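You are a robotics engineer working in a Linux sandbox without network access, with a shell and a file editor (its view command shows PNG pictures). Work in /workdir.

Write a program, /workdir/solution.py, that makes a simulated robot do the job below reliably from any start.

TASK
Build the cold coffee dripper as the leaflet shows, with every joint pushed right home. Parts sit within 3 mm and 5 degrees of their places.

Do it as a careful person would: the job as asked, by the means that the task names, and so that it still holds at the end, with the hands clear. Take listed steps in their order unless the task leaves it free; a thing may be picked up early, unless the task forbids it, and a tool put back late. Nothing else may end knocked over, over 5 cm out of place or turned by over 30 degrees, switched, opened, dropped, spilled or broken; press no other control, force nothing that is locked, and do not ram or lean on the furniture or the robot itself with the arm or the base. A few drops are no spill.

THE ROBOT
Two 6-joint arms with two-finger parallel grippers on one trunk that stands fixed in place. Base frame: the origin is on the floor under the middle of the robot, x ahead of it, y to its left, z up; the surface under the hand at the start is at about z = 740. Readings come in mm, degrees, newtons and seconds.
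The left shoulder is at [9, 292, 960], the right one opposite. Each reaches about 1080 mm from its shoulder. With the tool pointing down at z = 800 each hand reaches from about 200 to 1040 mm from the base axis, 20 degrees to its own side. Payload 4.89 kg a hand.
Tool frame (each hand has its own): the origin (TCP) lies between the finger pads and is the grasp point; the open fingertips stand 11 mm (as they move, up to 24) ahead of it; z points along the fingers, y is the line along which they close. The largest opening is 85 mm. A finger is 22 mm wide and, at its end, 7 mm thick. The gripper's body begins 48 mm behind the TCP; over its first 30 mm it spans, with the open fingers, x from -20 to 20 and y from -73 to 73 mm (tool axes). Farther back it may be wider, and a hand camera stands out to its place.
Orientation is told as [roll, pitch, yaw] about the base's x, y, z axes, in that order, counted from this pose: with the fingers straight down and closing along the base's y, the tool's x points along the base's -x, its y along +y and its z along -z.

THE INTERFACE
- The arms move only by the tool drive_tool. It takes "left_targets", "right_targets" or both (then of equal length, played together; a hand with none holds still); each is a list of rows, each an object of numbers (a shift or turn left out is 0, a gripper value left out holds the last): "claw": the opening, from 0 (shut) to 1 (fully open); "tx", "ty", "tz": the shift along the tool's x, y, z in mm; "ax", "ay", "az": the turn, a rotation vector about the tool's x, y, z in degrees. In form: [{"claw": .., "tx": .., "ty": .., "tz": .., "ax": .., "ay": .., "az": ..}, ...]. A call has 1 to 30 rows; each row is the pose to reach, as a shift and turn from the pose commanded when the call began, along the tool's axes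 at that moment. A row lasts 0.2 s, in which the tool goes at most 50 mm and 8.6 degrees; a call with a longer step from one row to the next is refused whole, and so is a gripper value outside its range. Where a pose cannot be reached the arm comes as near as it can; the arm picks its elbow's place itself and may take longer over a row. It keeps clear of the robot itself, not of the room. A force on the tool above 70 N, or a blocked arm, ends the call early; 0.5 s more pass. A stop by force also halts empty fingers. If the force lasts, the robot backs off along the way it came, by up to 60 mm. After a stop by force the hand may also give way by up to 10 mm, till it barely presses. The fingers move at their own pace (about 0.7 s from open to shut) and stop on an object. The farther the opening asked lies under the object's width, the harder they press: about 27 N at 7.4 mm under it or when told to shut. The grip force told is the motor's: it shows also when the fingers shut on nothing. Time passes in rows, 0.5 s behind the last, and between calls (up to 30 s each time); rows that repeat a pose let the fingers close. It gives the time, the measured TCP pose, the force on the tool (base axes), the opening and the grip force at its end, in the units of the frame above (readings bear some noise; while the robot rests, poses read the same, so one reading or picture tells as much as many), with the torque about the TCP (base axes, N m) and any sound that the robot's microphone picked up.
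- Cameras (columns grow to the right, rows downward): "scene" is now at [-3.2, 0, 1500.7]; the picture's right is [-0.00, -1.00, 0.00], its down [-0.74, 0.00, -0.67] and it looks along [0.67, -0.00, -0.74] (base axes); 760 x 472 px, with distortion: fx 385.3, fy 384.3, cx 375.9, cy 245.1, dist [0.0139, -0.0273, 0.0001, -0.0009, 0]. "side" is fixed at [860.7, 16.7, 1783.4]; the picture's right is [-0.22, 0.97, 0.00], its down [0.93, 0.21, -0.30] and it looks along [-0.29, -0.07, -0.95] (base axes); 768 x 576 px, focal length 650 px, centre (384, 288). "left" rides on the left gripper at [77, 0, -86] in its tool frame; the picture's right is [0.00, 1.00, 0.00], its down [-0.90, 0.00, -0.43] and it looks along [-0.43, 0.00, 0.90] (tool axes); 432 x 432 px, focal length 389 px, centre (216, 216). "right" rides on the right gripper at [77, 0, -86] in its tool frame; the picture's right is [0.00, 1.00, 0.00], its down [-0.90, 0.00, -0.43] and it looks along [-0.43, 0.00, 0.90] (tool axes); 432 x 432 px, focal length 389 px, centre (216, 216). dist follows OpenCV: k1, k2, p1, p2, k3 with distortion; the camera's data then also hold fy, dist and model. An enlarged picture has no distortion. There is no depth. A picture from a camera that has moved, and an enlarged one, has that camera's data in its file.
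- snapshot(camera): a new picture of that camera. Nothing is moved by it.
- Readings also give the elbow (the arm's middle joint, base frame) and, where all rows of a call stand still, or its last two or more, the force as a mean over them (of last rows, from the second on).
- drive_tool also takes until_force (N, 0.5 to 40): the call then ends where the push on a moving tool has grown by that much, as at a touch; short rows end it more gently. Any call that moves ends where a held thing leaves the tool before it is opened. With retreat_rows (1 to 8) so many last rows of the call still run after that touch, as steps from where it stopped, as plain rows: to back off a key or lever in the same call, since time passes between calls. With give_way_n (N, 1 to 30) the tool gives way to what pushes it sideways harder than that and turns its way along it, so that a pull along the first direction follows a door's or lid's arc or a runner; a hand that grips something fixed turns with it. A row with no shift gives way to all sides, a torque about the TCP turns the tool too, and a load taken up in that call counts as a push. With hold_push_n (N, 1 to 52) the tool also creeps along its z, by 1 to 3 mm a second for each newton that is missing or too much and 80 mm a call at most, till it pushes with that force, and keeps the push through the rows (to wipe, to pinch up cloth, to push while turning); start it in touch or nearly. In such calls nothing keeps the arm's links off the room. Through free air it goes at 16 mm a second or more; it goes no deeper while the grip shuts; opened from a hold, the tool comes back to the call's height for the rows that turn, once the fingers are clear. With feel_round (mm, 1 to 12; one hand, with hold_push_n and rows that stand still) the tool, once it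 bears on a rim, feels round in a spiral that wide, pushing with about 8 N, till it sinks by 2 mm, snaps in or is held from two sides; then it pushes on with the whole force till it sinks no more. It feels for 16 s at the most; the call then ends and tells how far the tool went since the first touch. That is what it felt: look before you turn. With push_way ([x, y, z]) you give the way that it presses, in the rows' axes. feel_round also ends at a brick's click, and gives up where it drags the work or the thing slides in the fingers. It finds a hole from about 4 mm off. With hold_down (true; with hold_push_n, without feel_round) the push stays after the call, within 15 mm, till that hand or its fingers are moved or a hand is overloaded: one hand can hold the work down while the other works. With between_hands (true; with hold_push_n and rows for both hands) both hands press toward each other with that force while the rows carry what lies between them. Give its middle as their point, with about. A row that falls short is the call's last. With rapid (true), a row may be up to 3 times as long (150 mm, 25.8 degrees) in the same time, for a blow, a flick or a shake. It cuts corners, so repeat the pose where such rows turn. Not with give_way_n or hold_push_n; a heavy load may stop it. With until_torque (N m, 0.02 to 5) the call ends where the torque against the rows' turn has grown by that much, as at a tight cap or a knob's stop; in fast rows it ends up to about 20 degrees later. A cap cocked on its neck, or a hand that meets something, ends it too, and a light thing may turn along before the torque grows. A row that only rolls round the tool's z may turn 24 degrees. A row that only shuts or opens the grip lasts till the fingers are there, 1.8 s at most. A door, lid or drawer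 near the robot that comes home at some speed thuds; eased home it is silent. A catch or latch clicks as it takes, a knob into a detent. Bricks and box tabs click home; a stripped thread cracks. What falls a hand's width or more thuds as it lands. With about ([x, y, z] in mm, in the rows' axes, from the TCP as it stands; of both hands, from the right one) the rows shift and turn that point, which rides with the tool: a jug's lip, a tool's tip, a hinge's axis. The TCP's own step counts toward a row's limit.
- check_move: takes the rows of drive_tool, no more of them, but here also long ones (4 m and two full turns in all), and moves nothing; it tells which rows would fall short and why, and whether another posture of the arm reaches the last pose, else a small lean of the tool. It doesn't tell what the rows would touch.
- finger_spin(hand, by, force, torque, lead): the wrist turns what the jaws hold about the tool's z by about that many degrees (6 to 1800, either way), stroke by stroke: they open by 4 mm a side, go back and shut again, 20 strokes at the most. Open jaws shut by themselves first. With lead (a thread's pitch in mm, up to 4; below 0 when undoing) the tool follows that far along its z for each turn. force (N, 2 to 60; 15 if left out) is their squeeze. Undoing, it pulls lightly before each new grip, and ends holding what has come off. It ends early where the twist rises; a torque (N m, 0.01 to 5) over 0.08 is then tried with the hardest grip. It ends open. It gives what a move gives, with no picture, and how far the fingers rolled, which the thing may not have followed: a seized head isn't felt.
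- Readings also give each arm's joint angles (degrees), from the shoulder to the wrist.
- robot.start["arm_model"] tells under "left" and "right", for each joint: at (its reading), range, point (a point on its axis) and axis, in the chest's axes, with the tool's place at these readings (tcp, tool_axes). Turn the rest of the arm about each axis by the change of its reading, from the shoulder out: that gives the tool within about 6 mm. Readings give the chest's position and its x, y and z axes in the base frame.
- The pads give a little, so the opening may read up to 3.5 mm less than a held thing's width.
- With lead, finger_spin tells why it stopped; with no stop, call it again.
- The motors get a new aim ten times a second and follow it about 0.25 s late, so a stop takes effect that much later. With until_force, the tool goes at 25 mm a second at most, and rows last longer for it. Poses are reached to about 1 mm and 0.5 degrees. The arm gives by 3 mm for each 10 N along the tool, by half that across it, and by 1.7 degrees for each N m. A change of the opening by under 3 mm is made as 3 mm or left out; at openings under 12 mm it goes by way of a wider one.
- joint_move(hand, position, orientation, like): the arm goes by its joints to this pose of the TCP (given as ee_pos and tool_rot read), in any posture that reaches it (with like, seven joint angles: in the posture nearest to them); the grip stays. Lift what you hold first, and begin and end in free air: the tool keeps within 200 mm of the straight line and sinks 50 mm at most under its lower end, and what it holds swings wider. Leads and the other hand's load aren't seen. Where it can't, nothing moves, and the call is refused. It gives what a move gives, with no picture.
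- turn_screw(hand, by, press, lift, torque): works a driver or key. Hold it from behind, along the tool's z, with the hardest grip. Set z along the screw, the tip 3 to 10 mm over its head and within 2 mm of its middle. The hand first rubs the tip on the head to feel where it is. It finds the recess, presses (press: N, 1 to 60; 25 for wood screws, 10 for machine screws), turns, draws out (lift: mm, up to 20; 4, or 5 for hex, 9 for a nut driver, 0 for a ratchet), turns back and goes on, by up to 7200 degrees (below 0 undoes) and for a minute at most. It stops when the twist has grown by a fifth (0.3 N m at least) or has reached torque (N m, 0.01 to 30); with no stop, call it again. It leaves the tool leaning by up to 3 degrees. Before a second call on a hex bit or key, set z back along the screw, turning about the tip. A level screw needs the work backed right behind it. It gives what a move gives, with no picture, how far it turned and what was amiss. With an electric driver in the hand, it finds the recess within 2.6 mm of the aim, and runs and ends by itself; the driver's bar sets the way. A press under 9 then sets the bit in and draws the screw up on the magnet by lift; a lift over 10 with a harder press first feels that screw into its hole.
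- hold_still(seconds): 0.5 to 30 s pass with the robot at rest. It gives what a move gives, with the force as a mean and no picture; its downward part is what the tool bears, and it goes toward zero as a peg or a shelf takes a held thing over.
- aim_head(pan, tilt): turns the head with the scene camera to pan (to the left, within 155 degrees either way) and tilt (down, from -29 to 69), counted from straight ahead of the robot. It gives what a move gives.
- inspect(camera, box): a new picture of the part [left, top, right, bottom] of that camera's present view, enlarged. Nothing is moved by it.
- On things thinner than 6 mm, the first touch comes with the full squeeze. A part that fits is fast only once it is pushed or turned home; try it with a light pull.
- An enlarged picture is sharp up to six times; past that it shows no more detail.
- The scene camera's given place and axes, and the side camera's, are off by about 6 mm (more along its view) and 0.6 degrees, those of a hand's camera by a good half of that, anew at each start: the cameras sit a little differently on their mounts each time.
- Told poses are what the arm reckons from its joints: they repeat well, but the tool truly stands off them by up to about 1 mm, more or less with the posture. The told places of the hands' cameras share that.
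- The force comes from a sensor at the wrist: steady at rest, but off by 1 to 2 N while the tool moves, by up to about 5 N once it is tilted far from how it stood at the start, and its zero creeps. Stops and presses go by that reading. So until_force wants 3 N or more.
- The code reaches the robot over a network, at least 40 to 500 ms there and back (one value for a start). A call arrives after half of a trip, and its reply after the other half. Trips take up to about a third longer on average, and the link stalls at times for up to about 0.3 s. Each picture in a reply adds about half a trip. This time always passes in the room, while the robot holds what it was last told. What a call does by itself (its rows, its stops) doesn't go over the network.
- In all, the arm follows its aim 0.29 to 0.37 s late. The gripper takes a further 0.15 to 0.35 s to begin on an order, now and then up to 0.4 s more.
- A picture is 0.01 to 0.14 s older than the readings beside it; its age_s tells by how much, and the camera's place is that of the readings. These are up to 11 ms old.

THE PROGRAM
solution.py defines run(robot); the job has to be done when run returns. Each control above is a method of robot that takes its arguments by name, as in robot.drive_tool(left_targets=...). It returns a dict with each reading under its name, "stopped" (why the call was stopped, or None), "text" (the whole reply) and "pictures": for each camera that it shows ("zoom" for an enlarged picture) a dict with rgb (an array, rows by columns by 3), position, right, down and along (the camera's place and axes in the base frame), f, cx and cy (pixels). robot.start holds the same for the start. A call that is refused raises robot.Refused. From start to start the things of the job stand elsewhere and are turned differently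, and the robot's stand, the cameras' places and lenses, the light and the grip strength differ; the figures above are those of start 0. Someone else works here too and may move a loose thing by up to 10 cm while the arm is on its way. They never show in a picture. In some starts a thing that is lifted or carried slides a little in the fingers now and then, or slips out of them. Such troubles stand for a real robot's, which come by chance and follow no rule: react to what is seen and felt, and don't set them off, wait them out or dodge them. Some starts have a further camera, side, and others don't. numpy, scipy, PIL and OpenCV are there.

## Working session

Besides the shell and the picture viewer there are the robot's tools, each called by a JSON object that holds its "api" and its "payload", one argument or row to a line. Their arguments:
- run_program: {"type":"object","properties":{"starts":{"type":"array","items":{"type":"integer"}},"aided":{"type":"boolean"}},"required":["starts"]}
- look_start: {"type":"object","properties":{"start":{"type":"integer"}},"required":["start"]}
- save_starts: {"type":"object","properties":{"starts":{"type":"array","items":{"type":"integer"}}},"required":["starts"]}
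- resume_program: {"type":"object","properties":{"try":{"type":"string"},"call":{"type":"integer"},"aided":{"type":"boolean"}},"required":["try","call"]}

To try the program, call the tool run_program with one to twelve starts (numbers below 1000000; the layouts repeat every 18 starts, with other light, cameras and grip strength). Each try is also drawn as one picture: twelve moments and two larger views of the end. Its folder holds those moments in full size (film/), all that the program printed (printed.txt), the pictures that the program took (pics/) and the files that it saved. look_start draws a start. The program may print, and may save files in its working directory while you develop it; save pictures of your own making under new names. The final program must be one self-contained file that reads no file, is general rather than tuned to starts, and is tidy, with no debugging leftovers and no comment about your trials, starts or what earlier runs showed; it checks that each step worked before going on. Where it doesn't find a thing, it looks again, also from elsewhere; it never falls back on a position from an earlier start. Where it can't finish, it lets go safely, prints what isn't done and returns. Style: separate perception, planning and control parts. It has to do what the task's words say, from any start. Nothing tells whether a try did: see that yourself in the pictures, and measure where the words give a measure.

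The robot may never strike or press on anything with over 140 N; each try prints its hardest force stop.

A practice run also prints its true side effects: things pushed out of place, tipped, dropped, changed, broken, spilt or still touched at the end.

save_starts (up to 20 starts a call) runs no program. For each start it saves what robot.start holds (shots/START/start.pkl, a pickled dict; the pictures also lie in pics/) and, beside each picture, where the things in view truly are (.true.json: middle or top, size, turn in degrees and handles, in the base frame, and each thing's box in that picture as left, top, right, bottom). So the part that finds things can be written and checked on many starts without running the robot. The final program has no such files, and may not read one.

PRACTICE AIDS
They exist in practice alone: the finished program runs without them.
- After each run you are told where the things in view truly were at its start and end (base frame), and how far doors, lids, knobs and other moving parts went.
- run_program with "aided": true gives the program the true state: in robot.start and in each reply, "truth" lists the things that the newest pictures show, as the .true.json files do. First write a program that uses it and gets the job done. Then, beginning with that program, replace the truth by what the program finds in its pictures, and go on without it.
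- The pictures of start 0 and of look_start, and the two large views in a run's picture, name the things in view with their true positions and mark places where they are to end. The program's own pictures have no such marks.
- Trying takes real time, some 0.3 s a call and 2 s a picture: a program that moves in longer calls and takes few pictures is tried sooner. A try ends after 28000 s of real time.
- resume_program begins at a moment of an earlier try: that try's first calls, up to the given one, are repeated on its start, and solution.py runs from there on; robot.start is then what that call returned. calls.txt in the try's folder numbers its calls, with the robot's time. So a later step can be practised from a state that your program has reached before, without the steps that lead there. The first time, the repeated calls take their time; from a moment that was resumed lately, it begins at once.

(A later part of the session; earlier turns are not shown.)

```bash
cd /workdir && sed -n 1040,1500p solution.py
```

```text
STANDOFF = 75.0  # how far before a part the open fingers line up
RELEASE_PLAY = 14.0  # how much wider than a part they open to let it go
HEADROOM = 60.0  # hands and loads keep clear of anything this high, known or not
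SLIDE_ROOM = 20.0


@dataclass
class Posture:
    """How an arm stands at a stack of tool poses. Strain is 0 at ease and 1 at the limit of its reach."""
    strain: np.ndarray
    roll: np.ndarray
    links: np.ndarray


class Arm:
    """The kinematics of one arm, with the elbow up."""

    UPPER, FORE, OFFSET, WRIST, TOOL = 425.0, 392.0, 134.0, 100.0, 242.0
    LINK_RADII = np.array([58, 58, 58, 52, 50, 50, 55])

    def __init__(self, side, start):
        chest = pose(start["chest position"], np.array(start["chest axes"]).T)
        self.foot = apply(chest, start["arm_model"][side]["point"][0])
        self.sign = 1 if side == "left" else -1
        self.rest = shift(*self.foot + (360, self.sign * 180, 120)) @ turn(z=self.sign * 30) @ POINTING_DOWN

    def _frame(self, places, axes):
        """The wrist's centre, the way ahead of the arm, its left, and the wrist's middle axis."""
        centre = places - self.TOOL * axes
        x, y = (centre - self.foot)[:, :2].T
        heading = np.arctan2(y, x) + self.sign * np.arcsin(np.minimum(self.OFFSET / np.hypot(x, y), 1))
        ahead = np.c_[np.cos(heading), np.sin(heading), np.zeros_like(heading)]
        left = np.cross(UP, ahead)
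        return centre, ahead, left, unit(np.cross(axes, left))

    def posture(self, tools):
        tools = np.reshape(tools, (-1, 4, 4))
        axes = tools[:, :3, 2]
        centre, ahead, left, middle = self._frame(tools[:, :3, 3], axes)
        knee = centre - self.WRIST * middle
        wrist = knee + self.sign * self.OFFSET * left
        out, up = np.sum((wrist - self.foot) * ahead, axis=1), wrist[:, 2] - self.foot[2]
        span = np.hypot(out, up)
        bend = np.arccos(np.clip((span ** 2 - self.UPPER ** 2 - self.FORE ** 2) / (2 * self.UPPER * self.FORE), -1, 1))
        lift = np.arctan2(up, out) + np.arctan2(self.FORE * np.sin(bend), self.UPPER + self.FORE * np.cos(bend))
        elbow = self.foot + self.UPPER * (np.cos(lift)[:, None] * ahead + np.sin(lift)[:, None] * UP)
        roll = np.degrees(np.arctan2(-np.sum(middle * tools[:, :3, 1], axis=1),
                                     -np.sum(middle * tools[:, :3, 0], axis=1)))
        near_trunk = (self.foot[0] + 280 - centre[:, 0]) / 70
        strain = np.max([np.zeros_like(span), (span - 730) / 80, (330 - span) / 120, (np.abs(roll) - 130) / 40,
                         (np.abs(angle_between(axes, left) - 90) - 35) / 30, near_trunk], axis=0)
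        forearm = [wrist + share * (elbow - wrist) for share in (0, 0.2, 0.4, 0.6, 0.8)]
        return Posture(strain, roll, np.stack([centre, knee, *forearm], axis=1))

    def line(self, start, goal, step, step_angle):
        """Poses on the straight way to the goal; the wrist rolls the way round that it can."""
        rolls = self.posture([start, goal]).roll
        tilt = angle_between(start[:3, 2], goal[:3, 2])
        count = max(1, int(np.ceil(np.linalg.norm(goal[:3, 3] - start[:3, 3]) / step)))
        count = max(count, int(np.ceil(np.hypot(tilt, rolls[1] - rolls[0]) / step_angle)))
        while True:
            share = np.linspace(0, 1, count + 1)[:, None]
            places = start[:3, 3] + share * (goal[:3, 3] - start[:3, 3])
            axes = unit(start[:3, 2] + share * (goal[:3, 2] - start[:3, 2]))
            middle, roll = self._frame(places, axes)[3], np.radians(rolls[0] + share * (rolls[1] - rolls[0]))
            x = -np.cos(roll) * middle - np.sin(roll) * np.cross(middle, axes)
            poses = np.tile(np.eye(4), (count + 1, 1, 1))
            poses[:, :3] = np.stack([x, np.cross(axes, x), axes, places], axis=2)
            turns = Rotation.from_matrix(poses[:, :3, :3])
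            if np.degrees((turns[:-1].inv() * turns[1:]).magnitude().max()) <= step_angle or count > 400:
                return poses[1:]
            count += 1 + count // 5


def gripper_spheres(opening):
    """Rows of (x, y, z, radius) in the tool's frame that enclose the gripper and its camera."""
    inner, tip = opening / 2, fingertip(opening)
    finger = np.vstack([grid((-10, 0, 10), (inner + 1, inner + 6), (tip - 1,), (1,)),
                        grid((-7.5, 0, 7.5), (inner + 3.5,), tip - np.array([6, 14, 22, 30]), (3.5,)),
                        grid((0,), (inner + 9,), tip - np.array([14, 24, 34]), (9,)),
                        grid((-8, 8), (inner + 17,), (tip - 48,), (13,)),
                        grid((0,), (15, 35, 54), (-68,), (20,)), (0, 56, -85, 16)])
    body = [(0, 0, -95, 48), (0, 0, -135, 50), (0, 0, -185, 50), (-40, 0, -102, 27),
            (50, 0, -105, 30), (82, 0, -97, 34)]
    return np.vstack([finger, finger * (1, -1, 1, 1), body])


def load_spheres(load):
    """The same for a held Body, whose pose is given in the tool's frame, with room for it to slide."""
    points = np.vstack([apply(shift(z=slide) @ load.pose, load.shape.hull) for slide in (0, SLIDE_ROOM)])
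    return np.c_[points, np.zeros(len(points))]


def gaps(arm, tools, spheres, bodies):
    """For each tool pose and body, how far the hand's spheres and the arm's links stay from it."""
    tools = np.reshape(tools, (-1, 4, 4))
    centres = np.einsum("nij,kj->nki", tools[:, :3, :3], spheres[:, :3]) + tools[:, None, :3, 3]
    centres = np.concatenate([centres, arm.posture(tools).links], axis=1)
    radii = np.broadcast_to(np.r_[spheres[:, 3], arm.LINK_RADII], centres.shape[:2])
    least = np.full((len(tools), len(bodies)), 50.0)
    for column, body in zip(least.T, bodies):
        near = np.linalg.norm(centres - body.middle, axis=-1) - radii - body.shape.radius < 50
        np.minimum.at(column, near.nonzero()[0], body.distance(centres[near]) - radii[near])
    return least


def clearance(arm, tools, spheres, bodies):
    """For each tool pose, the least of these gaps."""
    return gaps(arm, tools, spheres, bodies).min(axis=1, initial=50)


def sidestep(arm, tool, spheres, bodies):
    """The nearest pose, within easy reach of the given one, at which nothing overhangs the hand or its load."""
    here = gaps(arm, tool, spheres, bodies)[0]
    apart = [body for body, gap in zip(bodies, here) if gap > 4]

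    def headroom(place):
        return clearance(arm, [shift(z=rise) @ place for rise in range(0, 300, 10)], spheres, apart).min()

    if headroom(tool) < 1:
        for reach, bearing in product((20, 40, 60, 90), range(0, 360, 30)):
            aside = shift(*apply(turn(z=bearing), (reach, 0, 0))) @ tool
            way = arm.line(tool, aside, 5, 6)
            if (gaps(arm, way, spheres, bodies) > np.minimum(here - 1, 6)).all() and headroom(aside) > 10:
                return aside
    return tool


def plan_route(arm, start, goal, spheres, bodies):
    """Poses that lead to the goal: into the open, up, across at the lowest height that is clear, down and in."""
    first, last = (sidestep(arm, tool, spheres, bodies) for tool in (start, goal))
    at_first, at_last = clearance(arm, [first, last], spheres, bodies)
    limit = max(1.0, arm.posture([first, last]).strain.max() + 0.02)
    clutter = Body(TABLE, shift(600, 0, TABLE_Z + BOARD.height + HEADROOM - TABLE.height))

    def lifted(tool, height, draw_in):
        inward = draw_in * unit((arm.foot - tool[:3, 3]) * (1, 1, 0))
        return shift(*inward[:2], max(height - tool[2, 3], 0)) @ tool

    def is_clear(a, b, margin, more=()):
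        poses = np.vstack([[a], arm.line(a, b, 12, 6)])
        return (arm.posture(poses).strain.max() < limit
                and clearance(arm, poses, spheres, [*bodies, *more]).min() >= margin)

    for margin, slack in ((22, 2), (10, 7)):
        for draw_in in (0, 60, 150):
            for height in np.arange(min(start[2, 3], goal[2, 3]), 1300, 25):
                up, over = lifted(first, height, draw_in), lifted(last, height, draw_in)
                if (is_clear(up, over, margin, [clutter]) and is_clear(first, up, min(margin, at_first) - slack)
                        and is_clear(over, last, min(margin, at_last) - slack)):
                    return [first] * (first is not start) + [up, over, last] + [goal] * (last is not goal)
    raise NoWay("there is no clear way for the hand")


def aiming(target, distance, yaw, lean):
    """The tool's pose that has the target in the middle of its camera's picture, at that distance."""
    attitude = turn(z=yaw) @ POINTING_DOWN @ turn(y=lean)
    return shift(*target - apply(attitude @ HAND_CAMERA, (0, 0, distance))) @ attitude


def plan_viewpoints(arm, start, points, distance, bodies, blockers, count=2, slant=28):
    """Tool poses from which the camera sees the points out of differing ways, at about that slant."""
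    target = (points.min(axis=0) + points.max(axis=0)) / 2
    options = grid(distance * np.array([1, 1.2, 1.5]), np.arange(-180, 180, 20), (-25, -10, 5, 22))
    tools = np.array([aiming(target, *option) for option in options])
    posture = arm.posture(tools)
    usable = (posture.strain < 0.9) & (clearance(arm, tools, gripper_spheres(FULL_OPENING), bodies) > 25)
    if not usable.any():
        raise Trouble("the camera cannot be brought there")
    tools, roll = tools[usable], posture.roll[usable]
    eyes = (tools @ HAND_CAMERA)[:, :3, 3]
    sample = points[::max(1, len(points) // 30)]
    hidden = np.array([1 - unhidden(sample, eye, blockers).mean() for eye in eyes])
    cost = (8 * hidden + posture.strain[usable] + 3 * options[usable, 0] / distance
            + np.abs(angle_between(eyes - target, UP) - slant) / 25)
    chosen, last = [], arm.posture(start).roll[0]
    for _ in range(count):
        best = np.argmin(cost + np.abs(roll - last) / 150)
        cost += np.maximum(40 - angle_between(eyes - target, eyes[best] - target), 0) / 8
        last = roll[best]
        chosen.append(tools[best])
    return chosen


def equal_yaws(shape):
    """The turns about its axis after which a shape looks the same."""
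    return np.arange(0, 360, 15 if shape.is_round else 180)


def equal_poses(part):
    """Poses that look the same as the part's own, to be gripped from their upper end."""
    shape, axis = part.shape, part.pose[:3, 2]
    if shape.is_round:
        level = unit(np.cross(UP, axis) + (0, 1e-6, 0))
        return [pose(part.pose[:3, 3], np.c_[np.cross(level, axis), level, axis])]
    flipped = part.pose @ shift(z=shape.height) @ turn(x=180)
    return [each for each in (part.pose, flipped) if each[2, 2] > -0.5]


def awkwardness(arm, tools, spheres, things, grounds, rise=0.0):
    """A cost for each tool pose, infinite if it cannot be reached along the tool's z or from `rise` above."""
    poses = np.stack([tools @ shift(z=-back) for back in np.linspace(0, STANDOFF, 4)] + [shift(z=rise) @ tools], axis=1)
    strain = arm.posture(poses).strain.reshape(len(tools), -1).max(axis=1)
    gap, above = (clearance(arm, poses, spheres, bodies).reshape(len(tools), -1).min(axis=1)
                  for bodies in (things, grounds))
    cost = (2 * strain ** 2 + (np.maximum(12 - gap, 0) / 5) ** 2 + np.maximum(1.5 - above, 0)
            + (angle_between(tools[:, :3, 2], -UP) / 40) ** 2)
    return np.where((strain < 1) & (gap > 1) & (above > -0.5), cost, np.inf)


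@dataclass
class Transfer:
    """How a part is to be moved from `start`: the arm, the part's width in the grip, the fingers' opening
    on the way in, the tool's pose on the part, and how far the part is turned about its axis at the goal."""
    cost: float
    arm: Arm
    width: float
    opening: float
    start: np.ndarray
    grip: np.ndarray
    goal_turn: np.ndarray


def plan_transfer(arms, part, goal, scene, options, start=None):
    """The easiest Transfer of a part to a goal pose with one of the holds in `options`, or None."""
    body = Body(part.shape, part.pose if start is None else start)
    things, grounds, yaws, transfers = scene.things(but=part), scene.grounds(), equal_yaws(part.shape), []
    for arm, hold in product(arms, options):
        grips = np.array([turn(z=yaw) @ hold.tool for yaw in yaws])
        setting = awkwardness(arm, goal @ grips, gripper_spheres(hold.width + RELEASE_PLAY), things, grounds, rise=50)
        if np.isinf(setting).all():
            continue
        for start, play in product(equal_poses(body), (27, 12, 6)):
            tools = start @ grips
            taking = awkwardness(arm, tools, gripper_spheres(hold.width + play), things, grounds, rise=40)
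            taking[clearance(arm, tools, gripper_spheres(hold.width), grounds) < -0.3] = np.inf
            for failed in part.failed_grips:
                taking += 10 * (np.abs(tools - failed) < (0.3, 0.3, 0.3, 15)).all(axis=(1, 2))
            rolling = np.abs(arm.posture(tools).roll[:, None] - arm.posture(goal @ grips).roll)
            reaching = np.linalg.norm(body.middle - arm.foot)
            costs = taking[:, None] + setting + rolling / 200 + hold.cost + 20 / play + reaching / 300
            take, put = np.unravel_index(np.argmin(costs), costs.shape)
            transfers.append(Transfer(costs[take, put], arm, hold.width, hold.width + play, start, grips[take],
                                      turn(z=yaws[put] - yaws[take])))
    return min((each for each in transfers if np.isfinite(each.cost)), key=lambda each: each.cost, default=None)


def plan_detour(arms, part, seat, scene):
    """A Transfer to a free place, and the pose there, from which the part can be taken to its seat."""
    shape, best = part.shape, (np.inf, None, None)
    for place, (release, rest) in product(scene.free_places(part), laying_attitudes(part.shape)):
        goal, settled = (scene.resting(shape, attitude, place) for attitude in (release, rest))
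        first = plan_transfer(arms, part, goal, scene, HOLDS[shape] + TURNING_HOLDS[shape])
        if first and first.cost < best[0]:
            second = plan_transfer(arms, part, seat, scene, HOLDS[shape], start=settled)
            if second and first.cost + second.cost < best[0]:
                best = (first.cost + second.cost, first, goal)
    return best[1:]


def shoving_ways(part):
    """The level directions in which a part can be pushed without swinging round."""
    if part.shape.is_round:
        return [turn(z=bearing)[:3, 0] for bearing in range(0, 360, 30)]
    return [side * unit(axis * (1, 1, 0)) for axis in part.pose[:3, :3].T if abs(axis[2]) < 0.7 for side in (1, -1)]


def shove_length(part, way, scene):
    """How far a part had best be pushed that way before it meets anything, and the room that it gains by it."""
    lengths = np.arange(0, 171, 10)
    moves, hull = lengths[:, None] * way, apply(part.pose, part.shape.hull)
    bulk = np.vstack([part.middle + share * (hull - part.middle) for share in (0.35, 0.7, 1)])
    spaces = np.array([body.distance(bulk + moves[:, None]).min(axis=1) for body in scene.bodies(but=part)])
    free = (spaces > np.minimum(spaces[:, :1], 0) - 1).all(axis=0) & (scene.board.distance(part.middle + moves) < 50)
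    room = np.min([body.distance(part.middle + moves) for body in scene.things(but=part)], axis=0).clip(max=80)
    gains = (room - room[0] - lengths / 20) * np.cumprod(free)
    return lengths[np.argmax(gains)], gains.max()


def plan_shove(arms, part, scene):
    """The arm, and the poses between which its shut fingers push a part along the ground into the open; or None."""
    things, grounds, hull, shoves = scene.things(but=part), scene.grounds(), apply(part.pose, part.shape.hull), []
    pushers = np.array([turn(z=yaw) @ hold.tool for yaw in range(0, 360, 30) for hold in holds(0, 0, -3, 0, 15, 30)])
    for way, arm in product(shoving_ways(part), arms):
        length, gain = shove_length(part, way, scene)
        rear = part.middle + way * ((hull - part.middle) @ way).min()
        stops = [shift(*(rear + ahead * way)[:2], hull[:, 2].min()) @ pushers for ahead in np.linspace(-20, length, 6)]
        costs = np.max([awkwardness(arm, stop, gripper_spheres(0), things, grounds) for stop in stops], axis=0)
        best = np.argmin(costs)
        if length and np.isfinite(costs[best]):
            shoves.append((costs[best] - gain / 3, arm, stops[0][best], stops[-1][best]))
    return min(shoves, key=lambda shove: shove[0])[1:] if shoves else None


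def laying_attitudes(shape):
    """Pairs of the attitude in which a part may be let go on the ground, and that in which it comes to rest."""
    upright = [(np.eye(4), np.eye(4))]
    if shape in (SPREADER, LID):
        return upright + [(turn(z=yaw) @ turn(y=tilt), np.eye(4)) for yaw in range(0, 360, 90) for tilt in (35, 65)]
    if shape.is_round:
        return upright * (shape is BEAKER) + [(turn(z=yaw) @ turn(y=90),) * 2 for yaw in range(0, 360, 60)]
    return [(turn(z=yaw) @ turn(y=roll) @ lying(shape), turn(z=yaw) @ lying(shape))
            for yaw in range(0, 360, 90) for roll in (0, 50)]


def plan_press(arms, part, base, preferred):
    """The arm, and the poses in which its shut fingers bear on the part's places to be pressed."""
    top = pose(apply(part.pose, (0, 0, part.shape.height - part.mouth)), base.pose[:3, :3])
    tools = np.array([[top @ shift(y=y) @ turn(z=yaw) @ POINTING_DOWN @ shift(z=-fingertip(0)) for y in part.press_at]
                      for yaw in 90 + equal_yaws(part.shape)])
    costs = [[2 * posture.strain.max() + np.abs(posture.roll).max() / 300 + (arm is not preferred)
              for posture in map(arm.posture, tools)] for arm in arms]
    arm, yaw = np.unravel_index(np.argmin(costs), np.shape(costs))
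    return arms[arm], tools[yaw]


# ======================================================================================
# Control
# ======================================================================================

class Link:
    """The robot with its latest readings."""

    def __init__(self, robot):
        self.robot, self.state = robot, dict(robot.start)

    def call(self, control, **arguments):
        try:
            reply = getattr(self.robot, control)(**arguments)
        except self.robot.Refused as refusal:
            raise Trouble(f"the robot refused {control}: {refusal}") from refusal
        self.state.update(reply)
        return reply

    def enlargement(self, camera, pixels, size, smallest):
        """An enlarged picture that takes in the given pixels of a camera's whole view."""
        low, high = np.clip(pixels.min(axis=0), 0, size), np.clip(pixels.max(axis=0), 0, size)
        span = size * np.clip(((high - low) / size).max(), smallest, 1)
        corner = np.clip((low + high - span) / 2, 0, size - span)
        box = [round(edge) for edge in (*corner, *corner + span)]
        return self.call("inspect", camera=camera, box=box)["pictures"]["zoom"]


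def camera_pose(picture):
    axes = np.array([picture["right"], picture["down"], picture["along"]]).T
    return pose(picture["position"], Rotation.from_matrix(axes).as_matrix())


class Head:
    """The scene camera, with a correction of its told pose."""

    def __init__(self, link):
        self.link, self.correction = link, np.eye(4)
        self.whole = None

    def face(self, pan, tilt):
        self.link.call("aim_head", pan=pan, tilt=tilt)
        picture = self.link.call("snapshot", camera="scene")["pictures"]["scene"]
        self.whole = View(picture, camera_pose(picture))

    def look(self, points):
        picture = self.link.enlargement("scene", self.whole.project(points), self.whole.size, 1 / 6)
        return View(picture, self.correction @ camera_pose(picture))


@dataclass(eq=False)
class Load(Body):
    """What a hand holds, with its pose in the tool's frame and its width."""
    width: float = 0.0


class Hand:
    """One arm with its gripper and camera."""

    ROW_KEYS = ("tx", "ty", "tz", "ax", "ay", "az")
    ROWS_IN_A_CALL = 22

    def __init__(self, link, side):
        self.link, self.side = link, side
        self.arm = Arm(side, link.state)
        self.mount = HAND_CAMERA
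        self.aim = self.pose
        self.lens = link.state["pictures"][side]
        self.load = None

    def reading(self, name):
        return self.link.state[f"{self.side}_{name}"]

    @property
    def pose(self):
        turned = Rotation.from_euler("xyz", self.reading("tool_rot"), degrees=True)
        return pose(self.reading("ee_pos"), turned.as_matrix()) @ POINTING_DOWN

    @property
    def opening(self):
        return float(np.clip(self.reading("width"), 0, FULL_OPENING))

    @property
    def safe_push(self):
        """The force with which a gripped part can be pushed without sliding."""
        return 0.6 * self.reading("finger_force")

    @property
    def spheres(self):
        own = gripper_spheres(self.opening)
        return own if self.load is None else np.vstack([own, load_spheres(self.load)])

    def look(self, points=None):
        """A picture, enlarged round the points if any are given."""
        tool = self.pose
        camera = tool @ self.mount
        if points is None:
            picture = self.link.call("snapshot", camera=self.side)["pictures"][self.side]
        else:
            whole = View(self.lens, camera)
            picture = self.link.enlargement(self.side, whole.project(points), whole.size, 1 / 3)
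        return View(picture, camera, tool, self.opening)

    def drive(self, poses, **options):
        """Send the poses as rows; gives the reason if the call was stopped."""
        back = inverse(self.aim)
        rows = [dict(zip(self.ROW_KEYS, map(float, untwist(back @ target)))) for target in poses]
        stopped = self.link.call("drive_tool", **{f"{self.side}_targets": rows}, **options)["stopped"]
        lag = untwist(inverse(poses[-1]) @ self.pose)
        strayed = stopped or "hold_push_n" in options or np.abs(lag).max() > 4
        self.aim = self.pose if strayed else poses[-1] @ twist(0.25 * lag)
        if self.load is not None and ("left the tool" in str(stopped) or self.opening < self.load.width - 5):
            self.link.call("hold_still", seconds=1.5)
            self.load.width = self.opening
            if self.opening < 5:
                self.load = None
                raise Trouble("it slipped out of the fingers")
        return stopped

    def move(self, *goals, step=40.0, **options):
        """Go through the goals in straight lines; gives the reason if the move ended early."""
        poses = [p for a, b in zip([self.aim, *goals], goals) for p in self.arm.line(a, b, step, 7)]
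        poses.append(goals[-1])
        for first in range(0, len(poses), self.ROWS_IN_A_CALL):
            stopped = self.drive(poses[first:first + self.ROWS_IN_A_CALL], **options)
            if stopped:
                return stopped
        return "the arm fell short" if np.abs(untwist(inverse(goals[-1]) @ self.pose)).max() > 5 else None

    def travel(self, goal, bodies, opening=None):
        """Go to the goal, clear of the bodies, with the fingers at that opening."""
        if opening is not None and abs(opening - self.opening) > 2:
            self.set_opening(opening)
        route = plan_route(self.arm, self.aim, goal, self.spheres, bodies)
        stopped = self.move(*route)
        if stopped:
            raise Trouble(f"the {self.side} hand did not arrive ({stopped})")

    def push_down(self, force, **options):
        down = [float(share) for share in -self.aim[2, :3]]
        self.drive([self.aim] * 8, hold_push_n=float(force), push_way=down, **options)

    def lift(self, height, step=10.0):
        """Rise by that height; after a push the arm first has to unbend."""
        goal = shift(z=height) @ self.pose
        for _ in range(3):
```

```bash
cd /workdir && sed -n 1500,1961p solution.py
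```

```text
        for _ in range(3):
            if self.pose[2, 3] < goal[2, 3] - 4:
                self.move(goal, step=step)

    def set_opening(self, opening):
        self.link.call("drive_tool", **{f"{self.side}_targets": [{"claw": min(opening / FULL_OPENING, 1.0)}]})

    def let_go(self):
        """Open the fingers a little and draw them back."""
        self.set_opening(self.opening + RELEASE_PLAY)
        self.load = None
        self.move(self.aim @ shift(z=-STANDOFF), step=15)


# ======================================================================================
# The job
# ======================================================================================

class Builder:
    PRESS_FORCE = 48.0

    def __init__(self, robot):
        self.link = Link(robot)
        self.head = Head(self.link)
        self.hands = [Hand(self.link, side) for side in ("left", "right")]
        self.arms = [hand.arm for hand in self.hands]
        self.busy_hand = self.hands[0]
        self.scene = Scene()

    # ---- Getting about

    def park(self, hand):
        if np.abs(untwist(inverse(hand.arm.rest) @ hand.pose)).max() > 5:
            hand.travel(hand.arm.rest, self.scene.bodies())

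    def take_turn(self, hand):
        """Only one hand at a time is over the work."""
        self.busy_hand = hand
        for other in self.hands:
            if other is not hand:
                self.park(other)

    def engage(self, arm):
        """Give the turn to that arm's hand, and return the hand."""
        self.take_turn(self.hands[self.arms.index(arm)])
        return self.busy_hand

    def nearer_hand(self, point):
        return min(self.hands, key=lambda hand: np.linalg.norm(hand.arm.foot - point))

    def views_of(self, hand, points, distance, blockers, enlarge=True, **wishes):
        self.take_turn(hand)
        views = []
        for tool in plan_viewpoints(hand.arm, hand.aim, points, distance, self.scene.bodies(), blockers, **wishes):
            hand.travel(tool, self.scene.bodies(), FULL_OPENING)
            views.append(hand.look(points if enlarge else None))
        return views

    # ---- Getting to know the scene

    def prepare(self):
        for hand in self.hands:
            self.park(hand)
        self.head.face(0, 50)
        self.locate_base()
        for hand in self.hands:
            self.calibrate(hand)
        self.park(self.hands[-1])
        self.calibrate_head()
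        self.locate_board()
        self.locate_leaflet()
        self.locate_parts()

    def locate_base(self):
        for half_x, half_y, half_yaw in ((170, 180, 12), (280, 400, 45)):
            places = grid(np.arange(600 - half_x, 600 + half_x, 4), np.arange(-half_y, half_y, 4))
            corners = grid(600 + (half_x + 60) * np.array([-1, 1]), (-half_y - 90, half_y + 90), (TABLE_Z,))
            found = self.scene.find_base([self.head.look(corners)], places, range(-half_yaw, half_yaw + 1, 3))
            if found.support > 0.55:
                return self.scene.put_base(found.pose)
        raise Trouble("the base is nowhere to be seen")

    def calibrate(self, hand):
        """Find where the camera sits on the hand, and where the base lies, from views all round it."""
        scene, views, sign = self.scene, [], hand.arm.sign
        self.take_turn(hand)
        for aim_y, distance, yaw, lean in ((80, 280, 0, -15), (0, 210, 30, 25), (-60, 250, 85, 0), (-80, 250, 0, 0),
                                           (80, 250, -20, 0), (60, 250, -85, 0), (0, 230, -140, 0)):
            tool = aiming(apply(scene.base.pose, (0, sign * aim_y, BASE.height)), distance, sign * yaw, lean)
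            if hand.arm.posture(tool).strain[0] < 0.9:
                hand.travel(tool, scene.bodies())
                views.append(hand.look())
        yaws = untwist(scene.base.pose)[5] + np.array([-2, 0, 2])
        found = scene.find_base(views, scene.places_round(scene.base.middle, 32, 32), yaws)
        for _ in range(3):
            hand.mount, found = calibrate_hand(views, found.pose, hand.mount)
        if found.support < 0.6:
            raise Trouble(f"the {hand.side} camera does not show the base clearly")
        scene.put_base(found.pose)

    def calibrate_head(self):
        scene = self.scene
        bodies = [scene.base, scene.board, *scene.fixtures]
        views = [self.head.look(apply(body.pose, body.shape.hull * 1.2)) for body in (scene.base, scene.board)]
        yaws = untwist(scene.base.pose)[5] + np.array([-1.5, 0, 1.5])
        seen = scene.find_base(views, scene.places_round(scene.base.middle, 40, 40), yaws)
        move = seen.pose @ inverse(scene.base.pose)
        found = fit([Body(body.shape, move @ body.pose) for body in bodies], views, (8, 8, 8, 1, 1, 1), reach=5)
        self.head.correction = inverse(found.move @ move) @ self.head.correction

    def locate_board(self):
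        scene = self.scene
        found = scene.find_board([self.head.look(scene.board.surroundings(120))])
        if BOARD.difference(found.pose, scene.board.pose) > 10:
            scene.lay_out(found.pose)

    def relocate_tower(self):
        """Look whether someone has moved the base, and follow it if so."""
        scene, base = self.scene, self.scene.base
        self.park(self.busy_hand)
        views = [self.head.look(base.surroundings(130))]
        yaws = untwist(base.pose)[5] + np.arange(-45, 46, 3)
        found = scene.find_base(views, scene.places_round(base.middle, 120, 120), yaws)
        here = fit([base], views, (2, 2, 1, FIXED, FIXED, 1), scene.things(but=base))
        if found.support > max(here.support + 0.2, 0.5):
            scene.move_tower(found.pose @ inverse(base.pose))

    def locate_leaflet(self):
        scene = self.scene
        view = self.head.look(apply(scene.board.pose, grid((150, 480), (-400, 400), (0, 260))))
        scene.leaflet.pose = scene.find_leaflet([view]).pose

    def survey(self, zones, count, slant):
        """Views of each zone: one from the head, and so many from the nearer hand."""
        scene = self.scene
        for hand in self.hands:
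            self.park(hand)
        views = [self.head.look(zone) for zone in zones]
        for zone in zones:
            views += self.views_of(self.nearer_hand(zone.mean(axis=0)), zone, 340, [scene.leaflet, *scene.tower],
                                   enlarge=False, count=count, slant=slant)
        return views

    def confirm(self, part):
        """Fix a loose part's pose from close by; False if it is not clearly seen near where it was expected."""
        scene, expected = self.scene, part.middle
        for _ in range(2):
            aim = part.middle
            views = self.views_of(self.nearer_hand(aim), part.surroundings(12), 200, scene.things(but=part))
            found = scene.refine_widely(part, views)
            if not is_plausible(part.shape, found):
                break
            part.pose = scene.settled(part.shape, found.pose)
            if np.linalg.norm(part.middle - aim) < 12:
                break
        if found.support < CONVINCING:
            part.mirages, part.pose = (*part.mirages, expected), None
            part.glimpse = max(part.glimpse or found, found, key=lambda each: each.support)
        return part.pose is not None

    def locate_parts(self, scale=1.0, count=1, slant=10):
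        """Bring the loose parts' poses up to date: from afar, and where that leaves doubt, from close by."""
        zones = self.scene.zones(scale)
        views = self.survey(zones, count, slant)
        for part in self.scene.doubted(views):
            self.confirm(part)
        for _ in range(3):
            if all([self.confirm(part) for part in self.scene.find_missing(views, zones)]):
                break

    def measure(self, part):
        """Fix a loose part's pose; if it is not where it was, look for it ever more widely."""
        part.mirages, part.glimpse = (), None
        for wishes in ({}, {"scale": 1.3, "count": 2, "slant": 25}):
            if part.pose is not None and self.confirm(part):
                return
            self.locate_parts(**wishes)
        if part.pose is None:
            part.pose = self.scene.seat_of(part)
        if not self.confirm(part):
            if not is_plausible(part.shape, part.glimpse):
                raise Trouble("it is nowhere to be seen")
            part.pose = self.scene.settled(part.shape, part.glimpse.pose)

    def seek_dropped(self, part):
        """Look for a part under the hand that lost it, and for what it may have knocked."""
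        likely = (part.origin, self.scene.seat_of(part))
        part.pose = min(likely, key=lambda place: np.linalg.norm((place - self.busy_hand.pose)[:2, 3]))
        part.mirages = ()
        self.locate_parts()

    def height_in_seat(self, part):
        """Look how far above home a part stands; infinite if it does not stand in its seat."""
        scene = self.scene
        points = np.vstack([body.surroundings(5) for body in (part, *scene.carriers(part))])
        for slant in (45, 25):
            views = self.views_of(self.busy_hand, points, 230, [], slant=slant)
            scene.align_tower(part, views)
            found = scene.refine(part, views, part.pose)
            if found.support > 0.5:
                part.pose = found.pose
                beside, above, angle = scene.misfit(part)
                if beside < 3 and angle < 10:
                    return above
        return np.inf

    def has_entered(self, part):
        """Whether a loose part has fallen so far into its seat that pulling it out would lift the tower."""
        seat, measured = self.scene.seat_of(part), part.pose
        offset = part.middle - apply(seat, part.shape.middle)
        if np.linalg.norm(offset) < part.entry + 5:
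            part.pose = shift(*offset) @ seat
            if self.height_in_seat(part) < part.entry - 2:
                return True
        part.pose = measured
        return False

    # ---- Handling a part

    def sees(self, hand, part):
        """Whether the part lies before the fingers as thought; corrects its pose a little if so."""
        view = hand.look(part.surroundings(10))
        found = fit([part], [view], (1, 1, 0.2, 0.3, 0.3, 0.5), self.scene.things(but=part))
        if found.support > 0.4:
            part.pose = self.scene.settled(part.shape, found.pose)
        return found.support > 0.4

    def close_on(self, hand, part, plan):
        """From before a part, bring the fingers round it and shut them; gives what went wrong, if anything."""
        if not self.sees(hand, part):
            return "it is not where it was seen"
        tool = part.pose @ plan.grip
        if hand.move(tool @ shift(z=-50), step=10) or hand.move(tool, step=5, until_force=5):
            return "the fingers did not get to it"
        if not self.sees(hand, part):
            return "it is not between the fingers"
        hand.set_opening(0)
        return "the fingers missed it" if abs(hand.opening - plan.width + 0.5) > 3.5 else None

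    def grip(self, part, plan):
        """Grip a part as planned; gives the hand and the part's pose in it."""
        part.pose = plan.start
        hand, tool = self.engage(plan.arm), plan.start @ plan.grip
        hand.travel(tool @ shift(z=-STANDOFF), self.scene.bodies(), plan.opening)
        failure = self.close_on(hand, part, plan)
        if failure:
            part.failed_grips += (tool,)
            hand.set_opening(plan.opening)
            hand.move(tool @ shift(z=-STANDOFF), step=15)
            raise Trouble(failure)
        seen = inverse(hand.pose) @ part.pose
        return hand, shift(y=-(seen @ plan.grip)[1, 3]) @ seen

    def take(self, part, plan):
        """Grip a part and lift it; gives the hand."""
        hand, held = self.grip(part, plan)
        hand.load, part.origin, part.pose = Load(part.shape, held, hand.opening), part.pose, None
        hand.lift(35, step=8)
        return hand

    def measure_load(self, hand, part):
        """Look how the part lies in the fingers; gives the view and how far it has slid."""
        view = hand.look()
        held = Body(part.shape, view.tool @ hand.load.pose)
        found = self.scene.refine_held(held, view)
        if found.support < 0.4:
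            return view, np.inf
        hand.load.pose = inverse(view.tool) @ found.pose
        return view, part.shape.difference(found.pose, held.pose)

    def lower(self, hand, part, tool):
        """Bring the hand down toward that pose until its load bears on something, and let go."""
        hand.move(shift(z=-5) @ tool, step=4, until_force=4)
        part.pose = hand.pose @ hand.load.pose
        hand.let_go()

    def lay_down(self, hand, part, goal):
        """Put the held part down loose, in that pose."""
        hand.travel(shift(z=45) @ goal @ inverse(hand.load.pose), self.scene.bodies())
        self.measure_load(hand, part)
        tool = goal @ inverse(hand.load.pose)
        blocked = hand.move(shift(z=35) @ tool, step=4, until_force=4)
        self.lower(hand, part, hand.pose if blocked else tool)

    def line_up(self, hand, part, goal_turn):
        """Bring the held part over its seat and measure both; gives the tool's pose with the part home."""
        scene, seat_sought = self.scene, False

        def home():
            return scene.seat_of(part) @ goal_turn @ inverse(hand.load.pose)

        for _ in range(4):
            hand.travel(shift(z=part.entry + 38) @ home(), scene.bodies())
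            view, slide = self.measure_load(hand, part)
            if slide < 3:
                held = Body(part.shape, view.tool @ hand.load.pose)
                if scene.align_tower(part, [view], [held]) > 0.4 or seat_sought:
                    return home()
                self.relocate_tower()
                seat_sought = True
        raise Trouble("it cannot be made out in the fingers")

    def set_in(self, hand, part, goal_turn):
        """Lead the held part into its seat, push as hard as the grip allows, and let go."""
        scene, entered = self.scene, max(part.entry - 3, 6)

        def height():
            return (hand.pose @ hand.load.pose - scene.seat_of(part))[2, 3]

        for _ in range(3):
            home = self.line_up(hand, part, goal_turn)
            hand.move(shift(z=part.entry + 14) @ home, step=8)
            hand.move(shift(z=-3) @ home, step=2, until_force=6)
            for feel in ({}, {"feel_round": 4}):
                hand.push_down(hand.safe_push, **feel)
                if height() > entered:
                    self.measure_load(hand, part)
                if height() < entered:
                    part.pose = shift(z=max(height(), 0)) @ scene.seat_of(part)
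                    return hand.let_go()
            hand.lift(20)
        raise Trouble("it does not go into its seat")

    def shove(self, part):
        """Push a part that cannot be gripped into the open."""
        plan = plan_shove(self.arms, part, self.scene)
        if not plan:
            raise Trouble("it cannot be got at where it lies")
        arm, start, end = plan
        hand = self.engage(arm)
        hand.travel(start @ shift(z=-STANDOFF), self.scene.bodies(), 0)
        if not hand.move(start, step=5, until_force=5):
            hand.move(end, step=5, until_force=8)
            part.pose = shift(*0.85 * (hand.pose - start)[:2, 3]) @ part.pose
        hand.move(hand.aim @ shift(z=-STANDOFF), step=15)

    def mount(self, part):
        """Fetch a part and set it in; one that lies badly is first moved elsewhere."""
        scene = self.scene
        for _ in range(4):
            self.measure(part)
            if self.has_entered(part):
                return
            seat = scene.seat_of(part)
            plan = plan_transfer(self.arms, part, seat, scene, HOLDS[part.shape])
            if plan:
                return self.set_in(self.take(part, plan), part, plan.goal_turn)
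            plan, goal = plan_detour(self.arms, part, seat, scene)
            if plan:
                self.lay_down(self.take(part, plan), part, goal @ plan.goal_turn)
            else:
                self.shove(part)
        raise Trouble("it cannot be gripped where it lies")

    def straighten(self, part, height):
        """Set right a part that leans in its seat, so far above home."""
        seat = self.scene.seat_of(part)
        plan = plan_transfer(self.arms, part, seat, self.scene, HOLDS[part.shape])
        if plan:
            hand, held = self.grip(part, plan)
            hand.move(shift(z=height) @ seat @ inverse(held), step=1, until_force=12)
            hand.push_down(hand.safe_push)
            part.pose = hand.pose @ held
            hand.let_go()

    def press(self, part):
        """Press a part down with the shut fingers."""
        arm, tools = plan_press(self.arms, part, self.scene.base, self.busy_hand.arm)
        hand = self.engage(arm)
        for tool in tools:
            hand.travel(shift(z=part.mouth + 25) @ tool, self.scene.bodies(), 0)
            early = hand.move(shift(z=10) @ tool, step=5, until_force=6)
            touched = not early and hand.move(shift(z=-12) @ tool, step=3, until_force=6)
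            if touched:
                hand.push_down(self.PRESS_FORCE)
            hand.lift(part.mouth + 30)
            if not touched:
                raise Trouble("the fingers did not find its top where it was seen")

    def press_home(self, part):
        """Press a part until it is seen to be home; one that is not counts as loose again."""
        height = self.height_in_seat(part)
        for tolerance in (1.2, 1.8, 2.6):
            if np.isfinite(height) and self.scene.leans(part):
                self.straighten(part, height)
                height = self.height_in_seat(part)
            if np.isfinite(height):
                self.press(part)
                height = self.height_in_seat(part)
                if height < tolerance and not self.scene.leans(part, 2 * tolerance):
                    return
        part.mounted = False
        raise Trouble("it does not go right home" if np.isfinite(height) else "it does not stand in its seat")

    def put_back(self, part):
        """Return a part that is still in the hand to where it was taken from, or else set it straight down."""
        hand = self.busy_hand
        if hand.load is not None:
            try:
                self.lay_down(hand, part, part.origin)
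            except NoWay:
                lowest = apply(hand.pose @ hand.load.pose, part.shape.hull)[:, 2].min()
                self.lower(hand, part, shift(z=TABLE_Z - lowest) @ hand.pose)

    def install(self, part):
        """Get a part home, from whatever state the last attempt has left."""
        self.put_back(part)
        if part.pose is None and part.origin is not None:
            self.seek_dropped(part)
        if not part.mounted:
            self.mount(part)
            part.mounted = True
        self.press_home(part)

    # ---- The whole job

    def inspect_dripper(self):
        """The names of the parts that are seen out of their places in the finished dripper."""
        scene = self.scene
        points = np.vstack([part.surroundings(5) for part in scene.tower])
        views = self.views_of(self.busy_hand, points, 360, [], count=3, slant=52)
        scene.move_tower(fit([scene.base], views, (2, 2, 1, FIXED, FIXED, 0.5), scene.things(but=scene.base)).move)
        astray = []
        for part in scene.tower[1:]:
            found = fit([part], views, (2, 2, 1, 1, 1, 1), scene.things(but=part))
            off = np.linalg.norm(apply(found.pose - scene.base.pose @ part.seat, part.shape.middle))
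            if found.support < 0.3 or off > 3 or angle_between(found.pose[:3, 2], UP) > 5:
                astray.append(part.name)
        return astray

    def build(self):
        undone = self.scene.loose
        try:
            persist("the survey", self.prepare, attempts=3)
            while undone:
                persist(f"the {undone[0].name}", lambda: self.install(undone[0]), attempts=10)
                undone.pop(0)
            astray = self.inspect_dripper()
            print(f"Built, but seen out of place: {', '.join(astray)}." if astray else "The dripper is built.")
        except Trouble as trouble:
            print(f"Stopped: {trouble}. Not done: {', '.join(part.name for part in undone) or 'the last look'}.")
        for hand in sorted(self.hands, key=lambda hand: hand is not self.busy_hand):
            try:
                if hand.load is not None:
                    self.put_back(undone[0])
                self.park(hand)
            except Trouble as trouble:
                print(f"The {hand.side} hand could not be cleared: {trouble}.")


def persist(name, step, attempts):
    """Do a step, beginning it anew whenever it goes wrong."""
    for _ in range(attempts):
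        try:
            return step()
        except Trouble as trouble:
            print(f"Trouble with {name}: {trouble}.")
    raise Trouble(f"gave up on {name}")


def run(robot):
    Builder(robot).build()
```

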